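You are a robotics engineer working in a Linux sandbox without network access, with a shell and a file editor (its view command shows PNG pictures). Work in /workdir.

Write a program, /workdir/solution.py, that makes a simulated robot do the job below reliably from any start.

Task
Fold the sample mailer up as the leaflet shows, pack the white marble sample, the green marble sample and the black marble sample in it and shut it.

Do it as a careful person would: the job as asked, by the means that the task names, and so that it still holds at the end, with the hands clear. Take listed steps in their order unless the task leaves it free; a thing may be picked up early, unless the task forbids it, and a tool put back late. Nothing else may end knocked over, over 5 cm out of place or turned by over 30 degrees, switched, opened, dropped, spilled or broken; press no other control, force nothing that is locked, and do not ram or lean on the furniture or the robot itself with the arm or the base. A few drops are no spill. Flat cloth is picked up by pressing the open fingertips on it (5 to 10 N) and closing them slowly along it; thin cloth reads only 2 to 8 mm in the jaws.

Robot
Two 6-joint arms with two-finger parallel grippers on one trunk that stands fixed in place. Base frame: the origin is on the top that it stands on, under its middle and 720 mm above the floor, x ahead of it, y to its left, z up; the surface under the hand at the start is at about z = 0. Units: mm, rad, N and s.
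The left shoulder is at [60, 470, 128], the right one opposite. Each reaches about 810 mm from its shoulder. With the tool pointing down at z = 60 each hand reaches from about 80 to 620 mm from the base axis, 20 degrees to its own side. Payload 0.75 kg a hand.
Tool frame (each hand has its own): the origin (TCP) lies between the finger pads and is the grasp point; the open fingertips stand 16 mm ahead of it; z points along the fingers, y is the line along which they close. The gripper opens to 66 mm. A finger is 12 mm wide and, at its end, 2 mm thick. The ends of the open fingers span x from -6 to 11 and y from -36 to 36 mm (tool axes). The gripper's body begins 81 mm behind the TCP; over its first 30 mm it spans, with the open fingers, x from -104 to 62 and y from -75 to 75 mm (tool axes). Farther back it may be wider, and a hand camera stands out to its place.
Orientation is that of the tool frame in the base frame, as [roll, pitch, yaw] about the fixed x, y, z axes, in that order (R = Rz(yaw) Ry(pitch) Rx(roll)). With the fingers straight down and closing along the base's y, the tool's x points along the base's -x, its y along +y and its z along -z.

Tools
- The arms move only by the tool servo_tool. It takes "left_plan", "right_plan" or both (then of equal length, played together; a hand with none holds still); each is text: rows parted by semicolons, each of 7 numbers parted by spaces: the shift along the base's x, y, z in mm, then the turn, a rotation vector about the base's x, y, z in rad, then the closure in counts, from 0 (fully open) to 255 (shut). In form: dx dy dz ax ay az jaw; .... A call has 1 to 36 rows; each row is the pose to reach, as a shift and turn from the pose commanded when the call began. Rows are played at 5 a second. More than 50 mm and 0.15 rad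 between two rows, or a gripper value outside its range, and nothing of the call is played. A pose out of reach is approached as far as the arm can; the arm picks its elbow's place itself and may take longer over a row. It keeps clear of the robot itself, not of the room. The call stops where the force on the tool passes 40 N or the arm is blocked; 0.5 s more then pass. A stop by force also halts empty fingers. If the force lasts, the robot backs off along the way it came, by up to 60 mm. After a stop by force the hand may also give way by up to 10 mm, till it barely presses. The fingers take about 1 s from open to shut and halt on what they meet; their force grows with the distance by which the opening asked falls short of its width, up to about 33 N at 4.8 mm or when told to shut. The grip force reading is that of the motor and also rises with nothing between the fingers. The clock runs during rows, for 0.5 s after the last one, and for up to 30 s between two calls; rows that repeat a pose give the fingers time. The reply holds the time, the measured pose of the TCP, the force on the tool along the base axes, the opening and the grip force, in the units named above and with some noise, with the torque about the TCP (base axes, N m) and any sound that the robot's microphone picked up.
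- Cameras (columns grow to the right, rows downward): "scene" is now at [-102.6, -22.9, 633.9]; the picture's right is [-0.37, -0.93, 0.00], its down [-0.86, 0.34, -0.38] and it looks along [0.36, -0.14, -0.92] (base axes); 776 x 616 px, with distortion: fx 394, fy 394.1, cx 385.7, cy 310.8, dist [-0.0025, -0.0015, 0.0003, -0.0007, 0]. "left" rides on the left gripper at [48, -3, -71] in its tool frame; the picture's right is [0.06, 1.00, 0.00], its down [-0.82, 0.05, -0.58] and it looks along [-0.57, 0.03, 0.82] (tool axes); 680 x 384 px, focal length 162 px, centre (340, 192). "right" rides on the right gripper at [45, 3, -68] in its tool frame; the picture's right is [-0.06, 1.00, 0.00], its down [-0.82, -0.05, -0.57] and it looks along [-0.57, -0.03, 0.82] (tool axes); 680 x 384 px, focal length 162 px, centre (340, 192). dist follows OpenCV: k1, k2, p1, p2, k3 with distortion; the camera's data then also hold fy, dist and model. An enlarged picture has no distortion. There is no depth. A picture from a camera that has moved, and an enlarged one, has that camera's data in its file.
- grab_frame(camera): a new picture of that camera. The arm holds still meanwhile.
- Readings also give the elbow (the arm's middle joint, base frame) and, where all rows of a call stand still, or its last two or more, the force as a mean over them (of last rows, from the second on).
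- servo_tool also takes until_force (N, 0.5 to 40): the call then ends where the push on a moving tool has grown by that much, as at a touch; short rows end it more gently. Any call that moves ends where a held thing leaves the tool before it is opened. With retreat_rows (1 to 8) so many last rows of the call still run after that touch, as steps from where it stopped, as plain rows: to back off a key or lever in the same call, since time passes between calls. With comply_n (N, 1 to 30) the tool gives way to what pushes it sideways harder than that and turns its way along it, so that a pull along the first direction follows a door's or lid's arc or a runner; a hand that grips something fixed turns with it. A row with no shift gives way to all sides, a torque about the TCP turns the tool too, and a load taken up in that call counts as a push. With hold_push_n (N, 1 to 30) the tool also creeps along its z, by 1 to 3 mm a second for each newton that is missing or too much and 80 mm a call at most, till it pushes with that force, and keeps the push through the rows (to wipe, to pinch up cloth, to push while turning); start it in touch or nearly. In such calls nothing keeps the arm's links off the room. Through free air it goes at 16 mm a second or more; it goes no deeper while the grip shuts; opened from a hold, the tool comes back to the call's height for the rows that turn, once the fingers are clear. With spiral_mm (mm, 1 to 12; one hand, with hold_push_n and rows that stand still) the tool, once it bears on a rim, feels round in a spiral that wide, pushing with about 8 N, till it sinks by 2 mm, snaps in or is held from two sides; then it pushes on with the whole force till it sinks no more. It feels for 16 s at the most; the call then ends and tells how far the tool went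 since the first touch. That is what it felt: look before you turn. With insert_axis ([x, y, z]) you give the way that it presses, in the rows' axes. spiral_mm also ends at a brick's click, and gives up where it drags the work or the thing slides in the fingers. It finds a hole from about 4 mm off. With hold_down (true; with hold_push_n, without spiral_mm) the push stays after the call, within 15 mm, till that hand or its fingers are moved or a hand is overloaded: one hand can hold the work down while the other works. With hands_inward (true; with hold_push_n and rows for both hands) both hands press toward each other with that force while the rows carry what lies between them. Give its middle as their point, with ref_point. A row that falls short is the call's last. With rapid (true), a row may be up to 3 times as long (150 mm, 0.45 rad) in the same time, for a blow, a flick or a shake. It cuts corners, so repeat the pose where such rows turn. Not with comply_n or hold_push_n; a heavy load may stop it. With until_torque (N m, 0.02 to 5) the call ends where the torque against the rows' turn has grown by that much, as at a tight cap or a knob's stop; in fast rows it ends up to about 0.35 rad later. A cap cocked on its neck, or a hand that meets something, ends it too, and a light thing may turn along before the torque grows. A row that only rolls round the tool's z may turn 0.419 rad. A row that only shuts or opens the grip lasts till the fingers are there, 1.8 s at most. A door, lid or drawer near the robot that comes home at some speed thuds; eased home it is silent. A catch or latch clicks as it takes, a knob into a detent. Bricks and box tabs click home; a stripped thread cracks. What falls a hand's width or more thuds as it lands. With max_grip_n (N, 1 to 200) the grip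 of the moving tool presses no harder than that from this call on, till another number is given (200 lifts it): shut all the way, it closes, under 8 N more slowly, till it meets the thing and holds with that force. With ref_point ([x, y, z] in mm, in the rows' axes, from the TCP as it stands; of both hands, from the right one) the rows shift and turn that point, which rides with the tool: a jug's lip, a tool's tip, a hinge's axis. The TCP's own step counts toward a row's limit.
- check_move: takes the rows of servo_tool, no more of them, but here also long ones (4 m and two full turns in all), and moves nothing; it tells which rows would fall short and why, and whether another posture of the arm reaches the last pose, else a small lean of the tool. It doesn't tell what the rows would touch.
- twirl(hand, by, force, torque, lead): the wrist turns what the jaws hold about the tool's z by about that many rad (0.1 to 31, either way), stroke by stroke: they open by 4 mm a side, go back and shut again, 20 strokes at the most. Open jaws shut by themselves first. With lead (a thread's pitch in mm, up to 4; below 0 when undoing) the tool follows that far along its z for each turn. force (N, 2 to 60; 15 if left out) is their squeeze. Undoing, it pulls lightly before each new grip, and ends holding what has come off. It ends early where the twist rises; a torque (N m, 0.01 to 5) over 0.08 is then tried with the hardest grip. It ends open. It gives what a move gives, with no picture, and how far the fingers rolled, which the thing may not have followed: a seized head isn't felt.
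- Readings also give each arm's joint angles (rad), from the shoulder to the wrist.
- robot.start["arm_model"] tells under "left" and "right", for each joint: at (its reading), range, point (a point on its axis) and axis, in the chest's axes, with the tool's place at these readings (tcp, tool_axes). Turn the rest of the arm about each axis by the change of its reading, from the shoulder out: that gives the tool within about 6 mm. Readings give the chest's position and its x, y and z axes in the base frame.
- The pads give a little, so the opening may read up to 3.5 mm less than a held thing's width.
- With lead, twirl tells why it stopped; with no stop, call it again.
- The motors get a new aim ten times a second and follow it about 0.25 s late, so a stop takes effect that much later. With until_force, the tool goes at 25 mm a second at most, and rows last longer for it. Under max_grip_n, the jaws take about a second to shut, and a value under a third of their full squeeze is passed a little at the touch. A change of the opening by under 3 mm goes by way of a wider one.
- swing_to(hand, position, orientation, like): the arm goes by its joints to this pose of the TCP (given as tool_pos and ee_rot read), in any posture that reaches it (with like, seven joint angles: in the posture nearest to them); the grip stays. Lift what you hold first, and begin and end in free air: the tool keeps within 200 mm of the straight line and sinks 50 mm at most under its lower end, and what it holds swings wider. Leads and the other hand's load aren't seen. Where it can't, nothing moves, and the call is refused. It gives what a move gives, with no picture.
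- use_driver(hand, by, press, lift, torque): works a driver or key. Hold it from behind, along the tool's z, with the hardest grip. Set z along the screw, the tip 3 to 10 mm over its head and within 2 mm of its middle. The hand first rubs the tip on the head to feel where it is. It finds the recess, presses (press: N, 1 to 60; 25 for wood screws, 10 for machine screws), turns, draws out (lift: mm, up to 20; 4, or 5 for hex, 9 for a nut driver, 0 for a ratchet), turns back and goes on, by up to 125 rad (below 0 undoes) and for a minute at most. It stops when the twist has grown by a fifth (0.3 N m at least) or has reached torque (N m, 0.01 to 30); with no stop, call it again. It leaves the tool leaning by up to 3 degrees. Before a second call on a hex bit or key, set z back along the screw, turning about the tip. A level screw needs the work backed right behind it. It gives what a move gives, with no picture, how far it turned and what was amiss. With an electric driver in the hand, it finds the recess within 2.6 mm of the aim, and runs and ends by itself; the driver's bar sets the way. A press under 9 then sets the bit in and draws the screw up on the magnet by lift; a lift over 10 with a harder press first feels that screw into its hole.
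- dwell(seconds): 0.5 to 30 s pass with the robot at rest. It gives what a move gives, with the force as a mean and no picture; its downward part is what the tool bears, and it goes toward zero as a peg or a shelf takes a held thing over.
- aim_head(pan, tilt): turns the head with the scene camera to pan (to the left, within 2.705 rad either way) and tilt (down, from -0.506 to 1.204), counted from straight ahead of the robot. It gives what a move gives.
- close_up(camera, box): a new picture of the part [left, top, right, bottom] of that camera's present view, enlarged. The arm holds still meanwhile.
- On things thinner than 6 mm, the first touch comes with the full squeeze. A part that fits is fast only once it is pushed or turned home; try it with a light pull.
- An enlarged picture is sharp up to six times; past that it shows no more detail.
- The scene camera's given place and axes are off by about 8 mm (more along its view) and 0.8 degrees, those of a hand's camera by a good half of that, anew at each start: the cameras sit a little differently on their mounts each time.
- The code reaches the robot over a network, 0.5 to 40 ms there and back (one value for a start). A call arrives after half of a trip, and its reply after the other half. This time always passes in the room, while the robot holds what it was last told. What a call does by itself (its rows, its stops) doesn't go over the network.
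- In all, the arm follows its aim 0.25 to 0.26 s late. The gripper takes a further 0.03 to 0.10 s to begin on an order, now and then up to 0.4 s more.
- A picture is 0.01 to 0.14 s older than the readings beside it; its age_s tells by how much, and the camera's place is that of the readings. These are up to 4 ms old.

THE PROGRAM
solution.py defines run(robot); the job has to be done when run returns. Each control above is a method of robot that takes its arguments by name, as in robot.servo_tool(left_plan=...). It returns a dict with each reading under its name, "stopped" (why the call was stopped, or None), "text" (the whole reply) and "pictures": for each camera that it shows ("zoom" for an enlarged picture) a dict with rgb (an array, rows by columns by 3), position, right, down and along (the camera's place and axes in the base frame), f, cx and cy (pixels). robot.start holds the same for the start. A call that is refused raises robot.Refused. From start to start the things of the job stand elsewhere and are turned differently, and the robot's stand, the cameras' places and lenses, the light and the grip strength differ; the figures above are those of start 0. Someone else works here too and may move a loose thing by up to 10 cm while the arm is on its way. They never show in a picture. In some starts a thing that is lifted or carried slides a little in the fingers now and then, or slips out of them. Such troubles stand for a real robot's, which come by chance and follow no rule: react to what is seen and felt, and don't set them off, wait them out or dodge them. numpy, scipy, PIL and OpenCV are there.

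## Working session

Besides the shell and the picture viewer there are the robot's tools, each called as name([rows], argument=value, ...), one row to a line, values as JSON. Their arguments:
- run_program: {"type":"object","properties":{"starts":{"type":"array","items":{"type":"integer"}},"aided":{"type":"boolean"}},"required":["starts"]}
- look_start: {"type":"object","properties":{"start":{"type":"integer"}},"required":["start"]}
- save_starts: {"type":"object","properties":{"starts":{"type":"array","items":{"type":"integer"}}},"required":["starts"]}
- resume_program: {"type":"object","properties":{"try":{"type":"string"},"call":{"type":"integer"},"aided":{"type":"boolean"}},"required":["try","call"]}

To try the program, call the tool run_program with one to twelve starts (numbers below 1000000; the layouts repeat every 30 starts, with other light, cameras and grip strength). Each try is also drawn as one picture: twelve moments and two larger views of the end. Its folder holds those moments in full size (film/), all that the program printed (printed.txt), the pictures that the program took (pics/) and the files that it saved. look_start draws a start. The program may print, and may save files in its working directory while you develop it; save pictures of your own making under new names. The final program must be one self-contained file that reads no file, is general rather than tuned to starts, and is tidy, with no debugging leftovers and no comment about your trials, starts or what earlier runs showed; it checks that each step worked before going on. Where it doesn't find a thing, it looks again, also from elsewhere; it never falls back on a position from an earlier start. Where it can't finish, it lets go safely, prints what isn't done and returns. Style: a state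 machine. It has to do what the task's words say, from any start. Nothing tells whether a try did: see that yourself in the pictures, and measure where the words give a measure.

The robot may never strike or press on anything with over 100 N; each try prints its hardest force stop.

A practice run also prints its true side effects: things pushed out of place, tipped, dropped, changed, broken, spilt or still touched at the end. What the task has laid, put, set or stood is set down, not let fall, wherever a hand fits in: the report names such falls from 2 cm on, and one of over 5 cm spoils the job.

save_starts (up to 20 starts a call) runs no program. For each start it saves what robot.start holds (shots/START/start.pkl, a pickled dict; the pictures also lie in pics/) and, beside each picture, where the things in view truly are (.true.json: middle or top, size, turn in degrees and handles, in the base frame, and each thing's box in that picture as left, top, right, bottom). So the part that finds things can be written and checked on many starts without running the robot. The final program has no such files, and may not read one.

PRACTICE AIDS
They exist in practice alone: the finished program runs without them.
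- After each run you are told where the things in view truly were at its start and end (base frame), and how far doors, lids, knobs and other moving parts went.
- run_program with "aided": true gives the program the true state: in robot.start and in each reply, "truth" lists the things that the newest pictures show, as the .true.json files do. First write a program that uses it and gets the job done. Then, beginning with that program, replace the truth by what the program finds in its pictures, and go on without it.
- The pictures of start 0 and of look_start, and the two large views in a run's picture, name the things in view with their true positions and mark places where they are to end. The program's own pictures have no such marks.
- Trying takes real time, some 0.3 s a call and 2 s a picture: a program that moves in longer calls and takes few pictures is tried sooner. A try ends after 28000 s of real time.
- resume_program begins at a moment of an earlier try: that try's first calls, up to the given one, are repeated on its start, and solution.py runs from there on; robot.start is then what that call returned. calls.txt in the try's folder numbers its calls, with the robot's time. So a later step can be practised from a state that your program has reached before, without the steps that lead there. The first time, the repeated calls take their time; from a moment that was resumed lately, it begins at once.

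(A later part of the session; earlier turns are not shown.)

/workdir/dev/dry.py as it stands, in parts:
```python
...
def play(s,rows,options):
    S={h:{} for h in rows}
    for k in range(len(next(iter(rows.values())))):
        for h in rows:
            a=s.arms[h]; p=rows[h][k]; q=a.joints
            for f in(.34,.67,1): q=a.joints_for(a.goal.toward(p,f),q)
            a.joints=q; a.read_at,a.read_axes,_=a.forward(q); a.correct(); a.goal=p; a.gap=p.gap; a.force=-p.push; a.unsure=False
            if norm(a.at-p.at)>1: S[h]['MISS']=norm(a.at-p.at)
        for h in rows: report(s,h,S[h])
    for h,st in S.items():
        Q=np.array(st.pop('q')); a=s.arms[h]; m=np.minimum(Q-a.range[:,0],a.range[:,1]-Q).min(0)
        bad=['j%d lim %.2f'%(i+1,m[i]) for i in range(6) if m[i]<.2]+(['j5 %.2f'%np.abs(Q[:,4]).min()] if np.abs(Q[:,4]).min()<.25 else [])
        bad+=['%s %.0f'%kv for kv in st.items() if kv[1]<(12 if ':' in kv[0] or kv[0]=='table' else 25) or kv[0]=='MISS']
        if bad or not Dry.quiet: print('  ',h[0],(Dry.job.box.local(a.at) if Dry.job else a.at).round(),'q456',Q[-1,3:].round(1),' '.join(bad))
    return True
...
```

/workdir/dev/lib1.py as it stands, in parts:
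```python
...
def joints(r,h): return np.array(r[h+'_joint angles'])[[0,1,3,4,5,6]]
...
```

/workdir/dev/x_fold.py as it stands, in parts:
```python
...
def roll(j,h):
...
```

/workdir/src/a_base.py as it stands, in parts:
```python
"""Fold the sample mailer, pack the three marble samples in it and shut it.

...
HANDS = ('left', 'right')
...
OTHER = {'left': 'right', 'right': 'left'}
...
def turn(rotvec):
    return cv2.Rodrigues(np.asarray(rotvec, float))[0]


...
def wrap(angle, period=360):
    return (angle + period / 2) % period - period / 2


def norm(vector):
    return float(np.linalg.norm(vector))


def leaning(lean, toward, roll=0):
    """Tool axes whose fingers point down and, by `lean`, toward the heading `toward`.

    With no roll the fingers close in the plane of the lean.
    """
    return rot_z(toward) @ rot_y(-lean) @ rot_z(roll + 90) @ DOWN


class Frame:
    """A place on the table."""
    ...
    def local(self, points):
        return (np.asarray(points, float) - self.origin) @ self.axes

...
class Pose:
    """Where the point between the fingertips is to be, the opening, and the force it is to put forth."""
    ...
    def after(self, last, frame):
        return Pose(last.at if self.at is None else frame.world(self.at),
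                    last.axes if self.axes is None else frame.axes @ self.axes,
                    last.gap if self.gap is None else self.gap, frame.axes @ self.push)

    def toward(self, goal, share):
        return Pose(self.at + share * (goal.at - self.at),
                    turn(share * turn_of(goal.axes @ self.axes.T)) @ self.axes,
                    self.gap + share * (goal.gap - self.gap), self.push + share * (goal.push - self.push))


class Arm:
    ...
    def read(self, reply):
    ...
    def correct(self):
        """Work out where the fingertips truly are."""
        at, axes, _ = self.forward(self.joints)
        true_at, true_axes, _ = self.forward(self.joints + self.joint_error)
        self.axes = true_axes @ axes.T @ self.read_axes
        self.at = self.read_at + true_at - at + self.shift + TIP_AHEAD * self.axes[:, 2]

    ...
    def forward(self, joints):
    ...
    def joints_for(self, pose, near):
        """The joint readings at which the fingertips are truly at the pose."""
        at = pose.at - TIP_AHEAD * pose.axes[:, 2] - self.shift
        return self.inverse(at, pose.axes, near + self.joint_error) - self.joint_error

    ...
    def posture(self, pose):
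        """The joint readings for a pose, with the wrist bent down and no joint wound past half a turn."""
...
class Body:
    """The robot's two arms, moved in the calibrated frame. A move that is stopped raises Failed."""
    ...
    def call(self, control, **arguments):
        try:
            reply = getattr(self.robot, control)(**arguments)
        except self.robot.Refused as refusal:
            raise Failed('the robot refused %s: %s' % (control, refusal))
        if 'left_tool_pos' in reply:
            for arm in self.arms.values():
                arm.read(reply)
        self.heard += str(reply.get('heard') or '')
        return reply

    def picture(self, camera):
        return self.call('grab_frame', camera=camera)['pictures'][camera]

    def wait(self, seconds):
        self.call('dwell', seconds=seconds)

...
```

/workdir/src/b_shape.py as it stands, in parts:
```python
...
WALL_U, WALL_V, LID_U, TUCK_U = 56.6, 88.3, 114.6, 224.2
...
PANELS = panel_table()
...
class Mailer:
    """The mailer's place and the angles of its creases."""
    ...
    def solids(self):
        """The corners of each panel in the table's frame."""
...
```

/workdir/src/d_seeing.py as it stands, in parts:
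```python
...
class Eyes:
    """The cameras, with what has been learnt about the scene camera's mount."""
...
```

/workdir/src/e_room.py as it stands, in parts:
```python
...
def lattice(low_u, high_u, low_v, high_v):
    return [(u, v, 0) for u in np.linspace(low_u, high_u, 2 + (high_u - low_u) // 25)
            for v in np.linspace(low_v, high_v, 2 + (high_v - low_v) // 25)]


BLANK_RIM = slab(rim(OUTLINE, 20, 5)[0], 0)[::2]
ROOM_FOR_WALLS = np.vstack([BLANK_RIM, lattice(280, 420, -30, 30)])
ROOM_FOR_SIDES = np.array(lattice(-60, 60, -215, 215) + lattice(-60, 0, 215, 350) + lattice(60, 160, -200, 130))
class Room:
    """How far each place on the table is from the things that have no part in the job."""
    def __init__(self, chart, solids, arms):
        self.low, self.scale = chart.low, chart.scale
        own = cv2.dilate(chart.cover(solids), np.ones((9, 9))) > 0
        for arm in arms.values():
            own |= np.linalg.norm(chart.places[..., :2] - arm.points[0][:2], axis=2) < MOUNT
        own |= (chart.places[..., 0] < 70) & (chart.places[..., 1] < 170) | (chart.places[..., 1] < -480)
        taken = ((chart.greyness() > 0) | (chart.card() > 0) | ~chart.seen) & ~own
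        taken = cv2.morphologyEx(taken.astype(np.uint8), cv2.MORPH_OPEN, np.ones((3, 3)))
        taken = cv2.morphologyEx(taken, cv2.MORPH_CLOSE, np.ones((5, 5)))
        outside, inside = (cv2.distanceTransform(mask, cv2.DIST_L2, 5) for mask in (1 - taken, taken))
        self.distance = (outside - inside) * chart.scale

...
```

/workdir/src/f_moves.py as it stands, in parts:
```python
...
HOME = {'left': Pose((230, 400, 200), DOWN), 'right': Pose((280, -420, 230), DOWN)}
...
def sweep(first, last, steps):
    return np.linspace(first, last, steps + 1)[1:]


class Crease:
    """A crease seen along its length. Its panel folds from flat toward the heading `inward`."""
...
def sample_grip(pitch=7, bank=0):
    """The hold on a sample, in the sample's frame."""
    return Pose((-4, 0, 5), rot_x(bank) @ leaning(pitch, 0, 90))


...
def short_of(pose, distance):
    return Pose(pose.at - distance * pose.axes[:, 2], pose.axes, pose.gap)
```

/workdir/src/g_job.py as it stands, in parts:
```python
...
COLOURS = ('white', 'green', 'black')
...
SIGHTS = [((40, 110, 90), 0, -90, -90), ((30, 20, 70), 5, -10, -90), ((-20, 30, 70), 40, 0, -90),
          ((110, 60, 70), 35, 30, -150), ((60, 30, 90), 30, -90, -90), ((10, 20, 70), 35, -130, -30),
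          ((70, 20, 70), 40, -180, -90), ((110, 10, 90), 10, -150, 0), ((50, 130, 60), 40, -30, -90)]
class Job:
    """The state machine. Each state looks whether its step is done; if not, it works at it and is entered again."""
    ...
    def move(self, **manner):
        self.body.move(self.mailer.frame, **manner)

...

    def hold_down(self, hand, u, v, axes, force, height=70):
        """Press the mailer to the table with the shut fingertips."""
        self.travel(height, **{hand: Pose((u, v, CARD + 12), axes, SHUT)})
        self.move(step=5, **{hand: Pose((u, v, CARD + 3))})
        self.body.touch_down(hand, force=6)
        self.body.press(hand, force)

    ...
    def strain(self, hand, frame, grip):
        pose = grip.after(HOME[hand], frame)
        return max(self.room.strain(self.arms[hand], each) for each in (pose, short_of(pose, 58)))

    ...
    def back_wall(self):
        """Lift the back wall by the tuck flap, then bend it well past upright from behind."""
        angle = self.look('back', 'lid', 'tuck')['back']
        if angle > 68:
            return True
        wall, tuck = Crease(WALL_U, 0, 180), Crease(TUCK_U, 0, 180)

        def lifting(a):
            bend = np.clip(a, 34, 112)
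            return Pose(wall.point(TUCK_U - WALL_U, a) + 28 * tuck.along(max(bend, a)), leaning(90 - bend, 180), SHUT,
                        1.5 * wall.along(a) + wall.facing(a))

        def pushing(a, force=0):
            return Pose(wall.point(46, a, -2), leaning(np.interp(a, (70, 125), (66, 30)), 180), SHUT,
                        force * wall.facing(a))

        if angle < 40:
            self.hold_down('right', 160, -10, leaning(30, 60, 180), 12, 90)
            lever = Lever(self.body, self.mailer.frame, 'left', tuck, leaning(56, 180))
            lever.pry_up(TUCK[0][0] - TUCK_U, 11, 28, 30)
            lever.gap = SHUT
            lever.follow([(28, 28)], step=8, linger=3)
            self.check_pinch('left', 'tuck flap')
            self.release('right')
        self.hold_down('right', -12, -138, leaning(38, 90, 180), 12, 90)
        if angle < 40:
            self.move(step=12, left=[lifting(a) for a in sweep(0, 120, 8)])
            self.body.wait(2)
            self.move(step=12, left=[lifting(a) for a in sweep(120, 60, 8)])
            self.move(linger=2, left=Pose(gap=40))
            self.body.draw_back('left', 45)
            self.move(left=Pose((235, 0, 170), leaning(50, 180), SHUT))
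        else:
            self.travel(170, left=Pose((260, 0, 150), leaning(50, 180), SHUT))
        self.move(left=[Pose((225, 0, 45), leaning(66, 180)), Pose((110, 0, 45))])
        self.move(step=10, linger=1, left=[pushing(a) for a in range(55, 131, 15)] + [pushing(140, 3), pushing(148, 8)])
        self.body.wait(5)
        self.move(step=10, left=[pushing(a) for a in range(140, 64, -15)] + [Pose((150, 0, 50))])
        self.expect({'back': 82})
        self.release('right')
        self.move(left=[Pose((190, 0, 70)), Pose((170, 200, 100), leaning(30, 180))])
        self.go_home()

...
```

```bash
cd /workdir; cat > dev/dry2.py <<'E'
"""usage: dry2.py [-v] [-to state] starts -- runs the final program on a kinematic stand-in and reports limits and clearances."""
import os,sys,pickle,json,glob
for f in sorted(glob.glob('/workdir/src/[a-g]_*.py')): exec(compile(open(f).read(),f,'exec'))
from scipy.spatial import cKDTree
np.set_printoptions(precision=1,suppress=True)
def cuboid(x,y,z,d=10):
    g=np.stack(np.meshgrid(*[np.linspace(a,b,2+int(abs(b-a)/d)) for a,b in(x,y,z)],indexing='ij'),-1)
    m=np.ones(g.shape[:3],bool); m[1:-1,1:-1,1:-1]=False; return g[m]
BODY=np.vstack([cuboid((-30,30),(-75,75),(-127,-97)),cuboid((30,62),(-20,20),(-125,-87)),cuboid((-104,-30),(-25,25),(-140,-97)),cuboid((-32,32),(-32,32),(-250,-127),16)])
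def fingers(gap): return np.array([(x*(6+5*min(s,65)/65),k*(gap/2+y*(2+.5*min(s,65))),-s) for s in np.arange(0,97,8.) for x in(-1,1) for y in(0,1) for k in(-1,1)])
def cloud(a): return [a.at+P@a.axes.T for P in (fingers(a.goal.gap),BODY)]
def links(a):
    q=a.joints; axes,off=np.eye(3),np.zeros(3); pts=[]
    for p,s,x in zip(a.points,a.shafts,q-a.zero):
        pts.append(axes@p+off); st=turn(s*x); off=axes@(p-st@p)+off; axes=axes@st
    return np.linspace(pts[2],pts[4],12)
class D: pass
def panels(m):
    out=[]
    for S in m.solids():
        T=S[1::2]; c=T.mean(0); E=np.vstack([np.linspace(a,b,2+int(norm(a-b)/10)) for a,b in zip(T,np.roll(T,-1,0))]); out.append(np.vstack([c+k*(E-c) for k in (1,.75,.5,.25)]))
    return out
def report(b,h,st):
    a=b.arms[h]; F,B=cloud(a); o=b.arms[OTHER[h]]; O=np.vstack(cloud(o)); A=np.vstack([F,B])
    d={'hand':cKDTree(O).query(A,distance_upper_bound=40)[0].min(),'pole':min(np.linalg.norm(A[:,:2],axis=1).min(),np.linalg.norm(links(a)[:,:2],axis=1).min()-30)-27,'table':B[:,2].min()+12,
       'arm':cKDTree(links(o)).query(np.vstack([A[::4],links(a)]))[0].min()-35}
    if D.leaf is not None:
        P=D.leaf.local(A); d['leaflet']=np.max([(-96+np.minimum(P[:,2],265)*.5-P[:,0])*.9,np.abs(P[:,1])-210,P[:,2]-265],0).min()+10
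    if D.P is not None:
        x=cKDTree(B).query(D.P,distance_upper_bound=20)[0]
        if x.min()<15: d['body:'+D.names[x.argmin()]]=x.min()+13
    for k,v in d.items(): st[k]=min(st.get(k,1e9),v)
    st.setdefault('q',[]).append(a.joints.copy())
def play(s,rows,options):
    S={h:{} for h in rows}; D.P=None; D.calls+=1; n=len(next(iter(rows.values()))); D.t+=n*.2+.5
    if D.job.mailer and D.panels:
        PP=panels(D.job.mailer); D.names=np.array(sum([[k]*len(p) for k,p in zip(PANELS,PP)],[])); P=np.vstack(PP); up=P[:,2]>8
        if up.any(): D.P,D.names=P[up],D.names[up]
    for k in range(n):
        for h in rows:
            a=s.arms[h]; p=rows[h][k]; q=a.joints_for(p,a.joints_for(a.goal.toward(p,.5),a.joints))
            a.joints=q; a.read_at,a.read_axes,_=a.forward(q); a.correct(); a.goal=p; a.gap=p.gap if p.gap>0 else 34; a.force=-p.push; a.unsure=False
            if norm(a.at-p.at)>1.5: S[h]['MISS']=max(norm(a.at-p.at),S[h].get('MISS',0))
        if k%2==0 or k==n-1:
            for h in rows: report(s,h,S[h])
    s.heard='click'
    for h,st in S.items():
        Q=np.array(st.pop('q')); a=s.arms[h]; m=np.minimum(Q-a.range[:,0],a.range[:,1]-Q).min(0)
        bad=['j%d lim %.2f'%(i+1,m[i]) for i in range(6) if m[i]<.12]+(['j5 %.2f'%np.abs(Q[:,4]).min()] if np.abs(Q[:,4]).min()<.15 else [])
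        bad+=['%s %.0f'%kv for kv in st.items() if kv[1]<20 or kv[0]=='MISS']
        if bad or D.verbose:
            f=sys._getframe()
            while not f.f_code.co_filename.endswith('g_job.py') or f.f_code.co_name in('move','travel','go_home','follow','hold_down'): f=f.f_back
            print('  ',D.state,f.f_code.co_name,f.f_lineno,h[0],a.at.round(),'q',Q[-1].round(1) if D.verbose else '',' '.join(bad))
def swing(s,h,p):
    a=s.arms[h]; a.joints=a.joints_for(p,a.posture(p)); a.read_at,a.read_axes,_=a.forward(a.joints); a.correct(); a.goal=Pose(p.at,p.axes,66)
def touch(s,*hs,**k): pass
Body.picture=lambda s,c:D.st['pictures']['scene']; Body.play=play; Body.swing=swing; Body.settle=lambda s,*h,**k:None; Body.call=lambda s,*a,**k:{}; Body.touch_down=touch
Eyes.samples=lambda s,cs:{c:D.S[c] for c in cs}; Eyes.hand_chart=lambda *a:None; Eyes.level=lambda s,b:b
Job.check_pinch=lambda *a:None; Job.check_hold=lambda *a:None
def look(s,*c):
    if s.room is None: s.mailer=Mailer(D.M)
    return s.mailer.angles
Job.look=look; _pick=Job.pick; _set=Job.set_down; _slide=Job.slide; _Room=Room.__init__
def pick(s,hand,colour,frame,grip):
    D.seen=frame; D.held=colour
    if D.info: print('   pick',hand,colour,frame.origin,'yaw %.0f'%frame.yaw,'z',grip.axes[:,2].round(2),'strain %.0f'%s.strain(hand,frame,grip))
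    _pick(s,hand,colour,frame,grip)
def set_down(s,hand,frame,*a): D.S[D.held]=frame; _set(s,hand,frame,*a)
def room(s,chart,solids,arms):
    _Room(s,chart,solids,arms)
    if D.st['left_tool_pos'][1]<200: s.distance[:]=100
Job.pick=pick; Job.set_down=set_down; Room.__init__=room
def find_samples(*a): return [(1,'',D.seen)]
def hand_view(*a): return None
def place_camera(*a): return None,100
def sighting(*a): return 0
def calibrate(*a): return 0
def fit_mailer(c,m,*a): return m,0
args=sys.argv[1:]; D.verbose='-v' in args; D.info='-i' in args; D.panels='-p' in args; to=[a[3:] for a in args if a.startswith('to=')]
for n in [int(a) for a in args if a.isdigit()] or range(30):
    D.st=pickle.load(open(f'/workdir/shots/{n}/start.pkl','rb')); T=json.load(open(f'/workdir/shots/{n}/pics/000_scene.true.json')); T=T if isinstance(T,list) else T['things']
    F=lambda t,d=0:Frame(*t['centre'][:2],wrap(t['yaw']+d)); D.M=[F(t,90) for t in T if t['name']=='sample mailer'][0]; D.S=dict(zip(COLOURS,[F(t) for t in T if t['name']=='marble sample']))
    D.leaf=([F(t,90) for t in T if t['name']=='leaflet' and t['centre'][1]<0]+[None])[0]; D.calls=D.t=0
    class R: start=D.st; Refused=KeyError
    j=D.job=Job(R); print('start',n)
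    for state,tries,_ in j.states:
        D.state=state.__name__
        for k in range(tries+1):
            if state(): break
        else: print('NOT DONE',D.state); break
        if D.state in to: break
    if D.info: print('   calls',D.calls,'t',round(D.t))
E
time python3 dev/dry2.py -i -p 29
```

```text
start 29
   pick left black [221. 112.   0.] yaw -149 z [ 0.1  0.  -1. ] strain 0
   pick left green [400. -10.   0.] yaw 4 z [ 0.3  0.  -0.9] strain 2
   pick left white [264. -22.   0.] yaw -92 z [ 0.1  0.  -1. ] strain 0
   ears ears 339 l [246.  65.  18.] q  body:left wing 18
   ears ears 339 r [246. -65.  18.] q  body:right wing 18
   side_walls roll_side 425 l [200.  80.  21.] q  hand 17
   side_walls roll_side 432 l [200.  85.  20.] q  hand 19
   pick left white [118. 266.   0.] yaw 90 z [ 0.1  0.  -1. ] strain 0
   pick left green [ 58. 266.   0.] yaw 90 z [ 0.1  0.  -1. ] strain 0
   pick left black [ -2. 266.   0.] yaw 90 z [ 0.1  0.  -1. ] strain 4
   lid close_lid 554 r [162.  -8.  62.] q  body:right wing 16
   lid close_lid 557 r [162.  -8.  85.] q  body:right wing 18
   calls 305 t 772
real	0m11.717s
user	0m11.442s
sys	0m0.158s
```

```bash
cd /workdir; (python3 dev/dry2.py to=turn_mailer $(seq 0 14) > /tmp/d1.txt 2>&1 &  python3 dev/dry2.py to=turn_mailer $(seq 15 29) > /tmp/d2.txt 2>&1; wait); cat /tmp/d1.txt /tmp/d2.txt | cut -c1-140
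```

```text
start 0
start 1
start 2
start 3
start 4
start 5
start 6
start 7
start 8
NOT DONE clear_table
start 9
start 10
start 11
NOT DONE clear_table
start 12
start 13
start 14
start 15
start 16
start 17
   calibrate_arms calibrate_arms 238 r [302. -45.  70.] q  leaflet 6
   calibrate_arms calibrate_arms 238 r [252. -15.  90.] q  leaflet 6
   back_wall back_wall 296 r [ 261. -105.   15.] q  leaflet 19
   back_wall back_wall 296 r [ 261. -105.    6.] q  leaflet 15
   back_wall back_wall 296 r [ 261. -105.    6.] q  leaflet 15
   back_wall release 111 r [ 261. -105.   12.] q  leaflet 15
start 18
start 19
   back_wall back_wall 291 l [431. 111.  38.] q  j2 lim -0.08 j5 lim 0.06 MISS 26
   back_wall back_wall 291 l [432. 111.  26.] q  j2 lim -0.09 j5 lim 0.09 MISS 24
   back_wall back_wall 291 l [428. 103.  23.] q  j2 lim -0.10 j5 lim 0.10 MISS 24
   back_wall back_wall 291 l [423.  97.  50.] q  j2 lim -0.10 j5 lim 0.09 MISS 18
   back_wall back_wall 291 l [432. 111.  22.] q  j2 lim -0.10 j5 lim 0.07 MISS 25
   back_wall back_wall 291 l [425.  97.  24.] q  j2 lim -0.10 j5 lim 0.10 MISS 22
   back_wall back_wall 291 l [413.  87.  41.] q  j2 lim -0.22 j3 lim -0.09 j5 lim 0.03 MISS 12
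   back_wall back_wall 293 l [423.  97.  10.] q  j2 lim -0.24 j3 lim -0.11 j5 lim 0.03 MISS 14 table 16
   back_wall back_wall 298 l [268.  11. 196.] q  j2 lim -0.19 j3 lim 0.03 j5 lim 0.03 MISS 13
   back_wall back_wall 302 l [364.  64. 205.] q  j3 lim -0.10 j5 lim -0.07 MISS 9
   back_wall back_wall 303 l [404. 100. 159.] q  j5 lim 0.03 MISS 27
   back_wall back_wall 306 l [308.  29.  45.] q  j2 lim -0.01 j5 lim 0.05 MISS 18
start 20
start 21
start 22
start 23
start 24
start 25
   calibrate_arms calibrate_arms 238 r [310. -45.  70.] q  leaflet 18
   calibrate_arms calibrate_arms 238 r [260. -15.  90.] q  leaflet 18
start 26
start 27
start 28
start 29
```

```bash
cd /workdir; python3 dev/dry2.py -i to=clear_table 8 11 | cut -c1-120 | head -20
python3 - <<'E' > dev/dry3.py
s=open('/workdir/dev/dry2.py').read()
s=s[:s.index("args=sys.argv")]
s+='''
import io,contextlib,re
D.verbose=D.info=D.panels=False; D.leaf=None; D.calls=D.t=0
D.st=pickle.load(open('/workdir/shots/29/start.pkl','rb'))
class R: start=D.st; Refused=KeyError
for yaw in map(int,sys.argv[1:]):
  for x in (175,200,225):
    for y in (-70,-40,-10,20):
        j=D.job=Job(R); j.room=1; j.mailer=Mailer(Frame(x,y,yaw)); j.side_place=Frame(205,-10,0); o=io.StringIO()
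        for h in HANDS: j.body.swing(h,HOME[h])
        with contextlib.redirect_stdout(o):
            for st in (j.front_wall,j.back_wall,j.turn_mailer): D.state=st.__name__; st()
        W={}
        for l in o.getvalue().splitlines():
            w=l.split()
            for k,v in re.findall(r'(j\\d lim|j5|pole|hand|arm|MISS) (-?[\\d.]+)',l):
                k=w[0][:2]+w[3]+' '+k; W[k]=(max if 'MISS' in k else min)(W.get(k,float(v)),float(v))
        print(yaw,x,y,W)
'''
print(s)
E
(python3 dev/dry3.py 32 40 > /tmp/d1.txt 2>&1 &  python3 dev/dry3.py 48 56 > /tmp/d2.txt 2>&1; wait); cat /tmp/d1.txt /tmp/d2.txt | cut -c1-200
```

```text
start 8
   pick left black [259. 165.   0.] yaw -79 z [ 0.1  0.  -1. ] strain 0
   pick left black [200.  65.   0.] yaw -99 z [ 0.1  0.  -1. ] strain 0
   pick left black [200.  65.   0.] yaw -99 z [ 0.1  0.  -1. ] strain 0
   pick left black [200.  65.   0.] yaw -99 z [ 0.1  0.  -1. ] strain 0
   pick left black [200.  65.   0.] yaw -99 z [ 0.1  0.  -1. ] strain 0
   pick left black [200.  65.   0.] yaw -99 z [ 0.1  0.  -1. ] strain 0
   pick left black [200.  65.   0.] yaw -99 z [ 0.1  0.  -1. ] strain 0
   pick left black [200.  65.   0.] yaw -99 z [ 0.1  0.  -1. ] strain 0
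   pick left black [200.  65.   0.] yaw -99 z [ 0.1  0.  -1. ] strain 0
   pick left black [200.  65.   0.] yaw -99 z [ 0.1  0.  -1. ] strain 0
   pick left black [200.  65.   0.] yaw -99 z [ 0.1  0.  -1. ] strain 0
   pick left black [200.  65.   0.] yaw -99 z [ 0.1  0.  -1. ] strain 0
   pick left black [200.  65.   0.] yaw -99 z [ 0.1  0.  -1. ] strain 0
NOT DONE clear_table
   calls 130 t 225
start 11
   pick left green [328.  62.   0.] yaw -142 z [ 0.1  0.  -1. ] strain 0
   pick left green [200.  65.   0.] yaw -142 z [ 0.1  0.  -1. ] strain 0
   pick left green [200.  65.   0.] yaw -142 z [ 0.1  0.  -1. ] strain 0
32 175 -70 {'bal j5 lim': -0.52, 'bal MISS': 45.0, 'bal pole': 12.0, 'bal j2 lim': -0.67, 'bal j3 lim': -1.89, 'bal j4 lim': -0.09, 'bal j6 lim': -0.48, 'tul j2 lim': -0.95, 'tul j3 lim': -1.95, 'tul 
32 175 -40 {'bal j5 lim': -0.06, 'bal pole': 13.0, 'bal MISS': 18.0, 'bal j3 lim': -0.1}
32 175 -10 {'bal pole': 13.0}
32 175 20 {'frr pole': 0.0, 'bal pole': 14.0}
32 200 -70 {'bal j2 lim': 0.01, 'bal MISS': 44.0, 'bal j5 lim': 0.09, 'bal j3 lim': 0.12}
32 200 -40 {'bal j3 lim': -1.88, 'bal j5 lim': -0.52, 'bal MISS': 19.0, 'bal j2 lim': -0.68, 'bal j4 lim': -0.09, 'bal j6 lim': -0.48, 'tul j2 lim': -0.96, 'tul j3 lim': -2.0, 'tul j4 lim': -0.09, 'tu
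32 200 -10 {}
32 200 20 {'frr pole': 12.0}
32 225 -70 {'bal j2 lim': -0.58, 'bal MISS': 48.0, 'bal j3 lim': -1.82, 'bal j5 lim': -0.54, 'bal j4 lim': -0.09, 'bal j6 lim': -0.48, 'tul j2 lim': -0.95, 'tul j3 lim': -1.92, 'tul j4 lim': -0.09, 't
32 225 -40 {'bal j2 lim': -0.12, 'bal MISS': 21.0, 'bal j5 lim': -0.09, 'bal j3 lim': -0.38}
32 225 -10 {'bal j2 lim': 0.07}
32 225 20 {}
40 175 -70 {'bal j5 lim': -0.52, 'bal pole': 19.0, 'bal MISS': 58.0, 'bal j2 lim': -0.78, 'bal j3 lim': -1.96, 'bal j4 lim': -0.09, 'bal j6 lim': -0.48, 'tul j2 lim': -0.93, 'tul j3 lim': -1.93, 'tul 
40 175 -40 {'bal j5 lim': 0.0, 'bal MISS': 31.0, 'tul pole': 19.0}
40 175 -10 {'bal j5 lim': -0.01, 'bal MISS': 4.0}
40 175 20 {}
40 200 -70 {'bal j3 lim': 0.07, 'bal j5 lim': 0.07, 'bal MISS': 59.0, 'tul pole': 4.0}
40 200 -40 {'bal j5 lim': -0.52, 'bal MISS': 32.0, 'bal j2 lim': -0.79, 'bal j3 lim': -1.95, 'bal j4 lim': -0.09, 'bal j6 lim': -0.48, 'tul j2 lim': -0.94, 'tul j3 lim': -1.97, 'tul j4 lim': -0.09, 't
40 200 -10 {'bal j5 lim': -0.08, 'bal MISS': 10.0, 'bal j3 lim': -0.05}
40 200 20 {}
40 225 -70 {'bal j3 lim': -0.12, 'bal j5 lim': -0.05, 'bal MISS': 63.0, 'bal j2 lim': 0.08}
40 225 -40 {'bal j3 lim': 0.03, 'bal j5 lim': -0.02, 'bal MISS': 37.0}
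40 225 -10 {'bal j5 lim': 0.03, 'bal MISS': 10.0}
40 225 20 {}
48 175 -70 {'bal j5 lim': 0.06, 'bal MISS': 73.0, 'tul pole': -25.0}
48 175 -40 {'bal j5 lim': -0.52, 'bal MISS': 42.0, 'bal j2 lim': -0.94, 'bal j3 lim': -2.05, 'bal j4 lim': -0.09, 'bal j6 lim': -0.48, 'tul j2 lim': -0.92, 'tul j3 lim': -1.95, 'tul j4 lim': -0.09, 't
48 175 -10 {'bal j2 lim': 0.11, 'bal j3 lim': -0.12, 'bal j5 lim': -0.17, 'bal MISS': 20.0}
48 175 20 {}
48 200 -70 {'bal j2 lim': -0.84, 'bal j3 lim': -1.99, 'bal j5 lim': -0.52, 'bal MISS': 76.0, 'bal j4 lim': -0.09, 'bal j6 lim': -0.48, 'tul j2 lim': -0.9, 'tul j3 lim': -1.91, 'tul j4 lim': -0.09, 'tu
48 200 -40 {'bal j5 lim': -0.03, 'bal MISS': 44.0, 'bal j3 lim': 0.0, 'tul pole': 0.0}
48 200 -10 {'bal j2 lim': -0.94, 'bal j3 lim': -2.04, 'bal j5 lim': -0.52, 'bal MISS': 22.0, 'bal j4 lim': -0.09, 'bal j6 lim': -0.48, 'tul j2 lim': -0.97, 'tul j3 lim': -2.0, 'tul j4 lim': -0.09, 'tu
48 200 20 {}
48 225 -70 {'bal j3 lim': -1.96, 'bal j5 lim': -0.52, 'bal MISS': 79.0, 'bal j2 lim': -0.8, 'bal j4 lim': -0.09, 'bal j6 lim': -0.48, 'tul j2 lim': -0.9, 'tul j3 lim': -1.91, 'tul j4 lim': -0.09, 'tul
48 225 -40 {'bal j5 lim': -0.52, 'bal MISS': 45.0, 'bal j2 lim': -0.85, 'bal j3 lim': -1.99, 'bal j4 lim': -0.09, 'bal j6 lim': -0.48, 'tul j2 lim': -0.95, 'tul j3 lim': -1.93, 'tul j4 lim': -0.09, 't
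48 225 -10 {'bal j5 lim': -0.52, 'bal MISS': 20.0, 'bal j2 lim': -0.89, 'bal j3 lim': -2.0, 'bal j4 lim': -0.09, 'bal j6 lim': -0.48, 'tul j2 lim': -0.96, 'tul j3 lim': -1.98, 'tul j4 lim': -0.09, 'tu
48 225 20 {'bar j2 lim': 0.11, 'bar MISS': 2.0}
56 175 -70 {'bal j5 lim': -0.01, 'bal MISS': 77.0, 'tul pole': -26.0}
56 175 -40 {'bal j5 lim': -0.52, 'bal MISS': 57.0, 'bal j2 lim': -1.02, 'bal j3 lim': -2.12, 'bal j4 lim': -0.09, 'bal j6 lim': -0.48, 'tul j2 lim': -0.9, 'tul j3 lim': -1.93, 'tul j4 lim': -0.09, 'tu
56 175 -10 {'bal j2 lim': -1.07, 'bal j3 lim': -2.18, 'bal j5 lim': -0.52, 'bal MISS': 31.0, 'bal j4 lim': -0.09, 'bal j6 lim': -0.48, 'tul j2 lim': -0.92, 'tul j3 lim': -1.95, 'tul j4 lim': -0.09, 't
56 175 20 {'bal j5 lim': 0.01}
56 200 -70 {'frr j5': 0.13, 'bal j5 lim': -0.52, 'bal MISS': 80.0, 'bal j2 lim': -0.94, 'bal j3 lim': -2.03, 'bal j4 lim': -0.09, 'bal j6 lim': -0.48, 'tul j2 lim': -0.88, 'tul j3 lim': -1.92, 'tul j4
56 200 -40 {'bal MISS': 57.0, 'bal j5 lim': 0.12, 'tul pole': -25.0}
56 200 -10 {'bal j5 lim': -0.52, 'bal MISS': 31.0, 'bal j2 lim': -1.03, 'bal j3 lim': -2.14, 'bal j4 lim': -0.09, 'bal j6 lim': -0.48, 'tul j2 lim': -0.92, 'tul j3 lim': -1.95, 'tul j4 lim': -0.09, 't
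56 200 20 {'bar j2 lim': -0.68, 'bar j3 lim': -1.6, 'bar MISS': 21.0, 'bar j5 lim': -0.7, 'bal j3 lim': -2.2, 'bal j5 lim': -0.52, 'bal j2 lim': -1.06, 'bal j4 lim': -0.09, 'bal j6 lim': -0.48, 'bar j
56 225 -70 {'frr j5': 0.08, 'bal j3 lim': 0.09, 'bal j5 lim': -0.05, 'bal MISS': 87.0, 'tul pole': -25.0}
56 225 -40 {'frr j5': 0.11, 'bal j5 lim': 0.07, 'bal MISS': 62.0, 'tul pole': -11.0}
56 225 -10 {'frr j5': 0.15, 'bal j5 lim': -0.06, 'bal MISS': 32.0, 'tul pole': 14.0}
56 225 20 {'bar j2 lim': -0.05, 'bar MISS': 21.0, 'bar j3 lim': 0.05, 'bal j5 lim': -0.52, 'bal MISS': 4.0, 'bal j2 lim': -1.02, 'bal j3 lim': -2.14, 'bal j4 lim': -0.09, 'bal j6 lim': -0.48, 'tul j2 
```

```bash
cd /workdir; python3 - <<'E'
import sys
s=open('/workdir/dev/dry2.py').read(); exec(s[:s.index("args=sys.argv")])
D.info=D.panels=False; D.verbose=True; D.leaf=None; D.calls=D.t=0
D.st=pickle.load(open('/workdir/shots/29/start.pkl','rb'))
class R: start=D.st; Refused=KeyError
j=D.job=Job(R); j.room=1; j.mailer=Mailer(Frame(200,5,40)); D.state=''
a=j.arms['left']; print(a.range.T, a.points)
for h in HANDS: j.body.swing(h,HOME[h])
j.back_wall()
for x in (-2,28,58,118): 
    for y in (250,266,282):
        p=sample_grip().after(HOME['left'],Frame(x,y,90)); print(x,y,a.posture(p),a.posture(short_of(p,58)))
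E
```

```text
[[-3.1 -1.8  0.  -3.1 -1.8 -3.1]
 [ 3.1  1.2  3.1  3.1  2.2  3.1]] [[ 60.  470.   80. ]
 [ 60.  470.  128. ]
 [100.  470.  431.3]
 [299.  469.8 411.7]
 [398.5 469.7 402. ]
 [396.4 469.9 297.2]]
    back_wall 289 r [329. 100.  15.] q [1.  0.8 1.1 0.4 0.9 0.6] 
    back_wall 289 r [329. 100.   6.] q [1.  0.8 1.1 0.4 0.9 0.6] 
    back_wall 289 r [329. 100.   6.] q [1.  0.8 1.1 0.4 0.9 0.6] 
    back_wall 291 l [404. 177.  43.] q [ 0.4  0.8  1.3  0.8  1.7 -0.7] 
    back_wall 291 l [404. 177.  31.] q [ 0.4  0.8  1.3  0.8  1.7 -0.7] 
    back_wall 291 l [397. 170.  31.] q [ 0.4  0.8  1.3  0.8  1.6 -0.7] 
    back_wall 291 r [329. 100.   6.] q [1.  0.8 1.1 0.4 0.9 0.6] 
    back_wall 291 l [391. 165.  58.] q [ 0.4  0.7  1.4  0.8  1.7 -0.7] 
    back_wall 291 r [329. 100.   6.] q [1.  0.8 1.1 0.4 0.9 0.6] 
    back_wall 291 l [404. 177.  31.] q [ 0.4  0.8  1.3  0.8  1.7 -0.7] 
    back_wall 291 r [329. 100.   6.] q [1.  0.8 1.1 0.4 0.9 0.6] 
    back_wall 291 l [391. 166.  31.] q [ 0.4  0.8  1.4  0.8  1.6 -0.7] 
    back_wall 291 r [329. 100.   6.] q [1.  0.8 1.1 0.4 0.9 0.6] 
    back_wall 291 l [379. 155.  47.] q [ 0.4  0.7  1.4  0.8  1.6 -0.7] 
    back_wall 291 r [329. 100.   6.] q [1.  0.8 1.1 0.4 0.9 0.6] 
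    back_wall 293 l [391. 165.  17.] q [ 0.4  0.8  1.4  0.8  1.6 -0.7] 
    back_wall 293 r [329. 100.   6.] q [1.  0.8 1.1 0.4 0.9 0.6] 
    release 111 r [329. 100.  12.] q [1.  0.8 1.1 0.4 0.9 0.6] 
    release 112 r [332.  85.  38.] q [1.  0.7 1.1 0.4 0.9 0.6] 
    back_wall 296 r [ 280. -108.   15.] q [ 0.7  0.4  1.9  0.8  1.  -0.5] 
    back_wall 296 r [ 280. -108.    6.] q [ 0.7  0.4  1.9  0.8  1.  -0.5] 
    back_wall 296 r [ 280. -108.    6.] q [ 0.7  0.4  1.9  0.8  1.  -0.5] 
    back_wall 298 l [243.  41. 197.] q [1.2 0.4 1.1 0.  1.7 0.3] 
    back_wall 298 l [168. -21. 171.] q [ 1.5  0.8  0.5 -0.3  2.   0.5] 
    back_wall 300 l [318. 104. 171.] q [ 0.7  0.3  1.4  0.5  1.5 -0.2] 
    back_wall 301 l [318. 104. 171.] q [ 0.7  0.3  1.4  0.5  1.5 -0.2] 
    back_wall 302 l [336. 119. 210.] q [ 0.7  0.3  1.2  0.5  1.7 -0.2] 
    back_wall 303 l [380. 156. 170.] q [ 0.4  0.5  1.2  0.8  1.8 -0.4] 
    back_wall 306 l [284.  76.  45.] q [ 0.6  0.7  1.6  1.1  1.5 -0.7] 
    back_wall 307 l [214.  17.  28.] q [ 1.   0.5  1.6  0.6  1.  -0.2] 
    back_wall 309 l [315. 101.  50.] q [ 0.5  0.7  1.5  1.   1.6 -0.7] 
    release 111 r [ 280. -108.   12.] q [ 0.7  0.4  1.9  0.8  1.  -0.5] 
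    release 112 r [ 291. -123.   36.] q [ 0.7  0.4  1.9  0.8  1.1 -0.5] 
    back_wall 312 l [202. 267. 100.] q [ 0.5 -0.2  2.3  0.5  1.3 -0.5] 
    back_wall 313 l [230. 400. 200.] q [ 0.4 -0.6  2.1  0.   1.6  0.4] 
    back_wall 313 r [ 280. -420.  230.] q [ 0.2 -0.4  1.9  0.   1.6  0.2] 
-2 250 [ 1.8 -0.   2.4  0.   0.9  0.2] [ 1.8 -0.2  2.3  0.   1.1  0.2]
-2 266 [ 1.8 -0.1  2.5  0.   0.9  0.2] [ 1.8 -0.2  2.3  0.   1.1  0.2]
-2 282 [ 1.8 -0.1  2.5  0.   0.9  0.2] [ 1.8 -0.3  2.4  0.   1.1  0.3]
28 250 [ 1.7 -0.1  2.4  0.   0.9  0.1] [ 1.7 -0.2  2.3  0.   1.1  0.1]
28 266 [ 1.7 -0.1  2.5  0.   0.9  0.1] [ 1.7 -0.2  2.4  0.   1.1  0.1]
28 282 [ 1.7 -0.2  2.5  0.   0.9  0.1] [ 1.7 -0.3  2.4  0.   1.1  0.1]
58 250 [ 1.6 -0.1  2.4  0.   0.9  0. ] [ 1.6 -0.2  2.3  0.   1.1  0. ]
58 266 [ 1.6 -0.1  2.5  0.   0.9  0. ] [ 1.6 -0.2  2.4  0.   1.1  0. ]
58 282 [ 1.6 -0.2  2.5  0.   0.9  0. ] [ 1.6 -0.3  2.4  0.   1.1  0. ]
118 250 [ 1.3 -0.1  2.4 -0.   0.9 -0.2] [ 1.3 -0.2  2.3 -0.   1.1 -0.2]
118 266 [ 1.3 -0.1  2.5 -0.   0.9 -0.2] [ 1.3 -0.2  2.3 -0.   1.1 -0.2]
118 282 [ 1.3 -0.1  2.5 -0.   0.9 -0.2] [ 1.3 -0.3  2.4 -0.   1.1 -0.2]
```

```bash
cd /workdir; python3 - <<'E'
p='/workdir/src/e_room.py'; s=open(p).read()
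s=s.replace("        own |= (chart.places[..., 0] < 70) & (chart.places[..., 1] < 170) | (chart.places[..., 1] < -480)\n",
"        x, y = chart.places[..., 0], chart.places[..., 1]\n        own |= (x < -25) | (y < -480) | (x < 70) & (y < 170)\n")
s=s.replace("lattice(280, 420, -30, 30)","lattice(280, 420, 0, 60)")
open(p,'w').write(s)
p='/workdir/src/g_job.py'; s=open(p).read()
s=s.replace("wall, tuck = Crease(WALL_U, 0, 180), Crease(TUCK_U, 0, 180)","wall, tuck = Crease(WALL_U, 30, 180), Crease(TUCK_U, 30, 180)")
s=s.replace("np.clip(a, 34, 112)","np.clip(a, 34, 102)")
s=s.replace("self.hold_down('right', 160, -10,","self.hold_down('right', 160, 5,")
s=s.replace("""sweep(0, 120, 8)])
            self.body.wait(2)
            self.move(step=12, left=[lifting(a) for a in sweep(120, 60, 8)])""","""sweep(0, 110, 8)])
            self.body.wait(4)
            self.move(step=12, left=[lifting(a) for a in sweep(110, 60, 6)])""")
s=s.replace("Pose((235, 0, 170)","Pose((235, 30, 170)").replace("Pose((260, 0, 150)","Pose((260, 30, 150)").replace("[Pose((225, 0, 45), leaning(66, 180)), Pose((110, 0, 45))]","[Pose((225, 30, 45), leaning(66, 180)), Pose((110, 30, 45))]")
s=s.replace("Pose((150, 0, 50))","Pose((150, 30, 50))").replace("Pose((190, 0, 70))","Pose((190, 30, 70))")
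s=s.replace("((110, 60, 70), 35, 30, -150), ((60, 30, 90), 30, -90, -90)","((85, 60, 70), 35, 30, -150), ((35, 30, 90), 30, -90, -90)")
open(p,'w').write(s)
E
sed -i 's/for y in (-70,-40,-10,20)/for y in (-45,-30,-10,10,25)/; s/for x in (175,200,225)/for x in (180,200,220)/' dev/dry3.py
(python3 dev/dry3.py 24 32 > /tmp/d1.txt 2>&1 &  python3 dev/dry3.py 40 46 > /tmp/d2.txt 2>&1; wait); cat /tmp/d1.txt /tmp/d2.txt | cut -c1-110
```

```text
24 180 -45 {'bal j2 lim': 0.03, 'bal j5 lim': 0.09}
24 180 -30 {'bal j2 lim': 0.1}
24 180 -10 {'frr pole': 6.0}
24 180 10 {'frr pole': -13.0}
24 180 25 {'frr pole': -26.0}
24 200 -45 {'bal j2 lim': -0.26, 'bal j5 lim': -0.05, 'bal MISS': 17.0, 'bal j3 lim': -0.12}
24 200 -30 {'bal j2 lim': -0.31, 'bal MISS': 11.0, 'bal j5 lim': -0.29, 'bal j3 lim': -0.62}
24 200 -10 {'frr pole': 14.0, 'bal j2 lim': 0.02, 'bal j5 lim': 0.05}
24 200 10 {'frr pole': -5.0, 'bal j2 lim': 0.1, 'bal j5 lim': 0.08}
24 200 25 {'frr pole': -18.0, 'bal j5 lim': 0.1}
24 220 -45 {'bal j2 lim': -0.59, 'bal j5 lim': -0.52, 'bal MISS': 37.0, 'bal j3 lim': -1.79, 'bal j4 lim': -0.
24 220 -30 {'bal j2 lim': -0.23, 'bal MISS': 28.0, 'bal j3 lim': -0.12, 'bal j5 lim': -0.11}
24 220 -10 {'bal j2 lim': -0.25, 'bal j5 lim': -0.04, 'bal MISS': 16.0, 'bal j3 lim': -0.16}
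24 220 10 {'frr pole': 3.0, 'bal j2 lim': -0.32, 'bal j3 lim': -0.81, 'bal j5 lim': -0.42, 'bal MISS': 12.0}
24 220 25 {'frr pole': -10.0, 'bal j2 lim': -0.05, 'bal j5 lim': -0.01}
32 180 -45 {}
32 180 -30 {}
32 180 -10 {}
32 180 10 {'frr pole': 11.0}
32 180 25 {'frr pole': -3.0}
32 200 -45 {}
32 200 -30 {}
32 200 -10 {}
32 200 10 {}
32 200 25 {'frr pole': 8.0}
32 220 -45 {}
32 220 -30 {}
32 220 -10 {}
32 220 10 {}
32 220 25 {'frr pole': 18.0}
40 180 -45 {'tul pole': 15.0}
40 180 -30 {}
40 180 -10 {}
40 180 10 {}
40 180 25 {}
40 200 -45 {}
40 200 -30 {}
40 200 -10 {}
40 200 10 {}
40 200 25 {}
40 220 -45 {}
40 220 -30 {}
40 220 -10 {}
40 220 10 {}
40 220 25 {}
46 180 -45 {'tul pole': -4.0}
46 180 -30 {'tul pole': 11.0}
46 180 -10 {}
46 180 10 {}
46 180 25 {}
46 200 -45 {'tul pole': 3.0}
46 200 -30 {'tul pole': 15.0}
46 200 -10 {}
46 200 10 {}
46 200 25 {}
46 220 -45 {'bal j5 lim': 0.06, 'tul pole': 16.0}
46 220 -30 {}
46 220 -10 {}
46 220 10 {}
46 220 25 {'bar j2 lim': 0.11, 'bar MISS': 3.0}
```

```bash
cd /workdir; ls; ls src dev; wc -l src/*; cat mk
```

```text
__pycache__
dev
mk
pics
runs
shots
solution.py
src
start0
view
dev:
014_start18.pkl
014_start28.pkl
D
L
a_base.py
b_vision.py
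c_model.py
cal1.py
cal2.py
chroma.py
dbg.py
dry.py
dry2.py
dry3.py
e1.py
e10.py
e11.py
e12.py
e13.py
e14.py
e15.py
e16.py
e17.py
e18.py
e19.py
e2.py
e20.py
e21.py
e22.py
e23.py
e3.py
e4.py
e5.py
e6.py
e7.py
e8.py
e9.py
fr.py
geo.py
kin.py
kp.py
kp2.py
kp3.py
lib0.py
lib1.py
mk.sh
mont.py
rect.py
t_find.py
t_fit.py
t_room.py
t_top.py
vis0.py
x_fold.py
x_lid.py
x_prep.py

src:
a_base.py
b_shape.py
c_cameras.py
d_seeing.py
e_room.py
f_moves.py
g_job.py
  410 src/a_base.py
  113 src/b_shape.py
  137 src/c_cameras.py
  214 src/d_seeing.py
  114 src/e_room.py
  135 src/f_moves.py
  572 src/g_job.py
 1695 total
#!/bin/bash
# usage: ./mk [dev files appended]
cd /workdir; cat src/[a-g]_*.py > solution.py; for f in "$@"; do cat dev/$f >> solution.py; done; python3 -m py_compile solution.py
```

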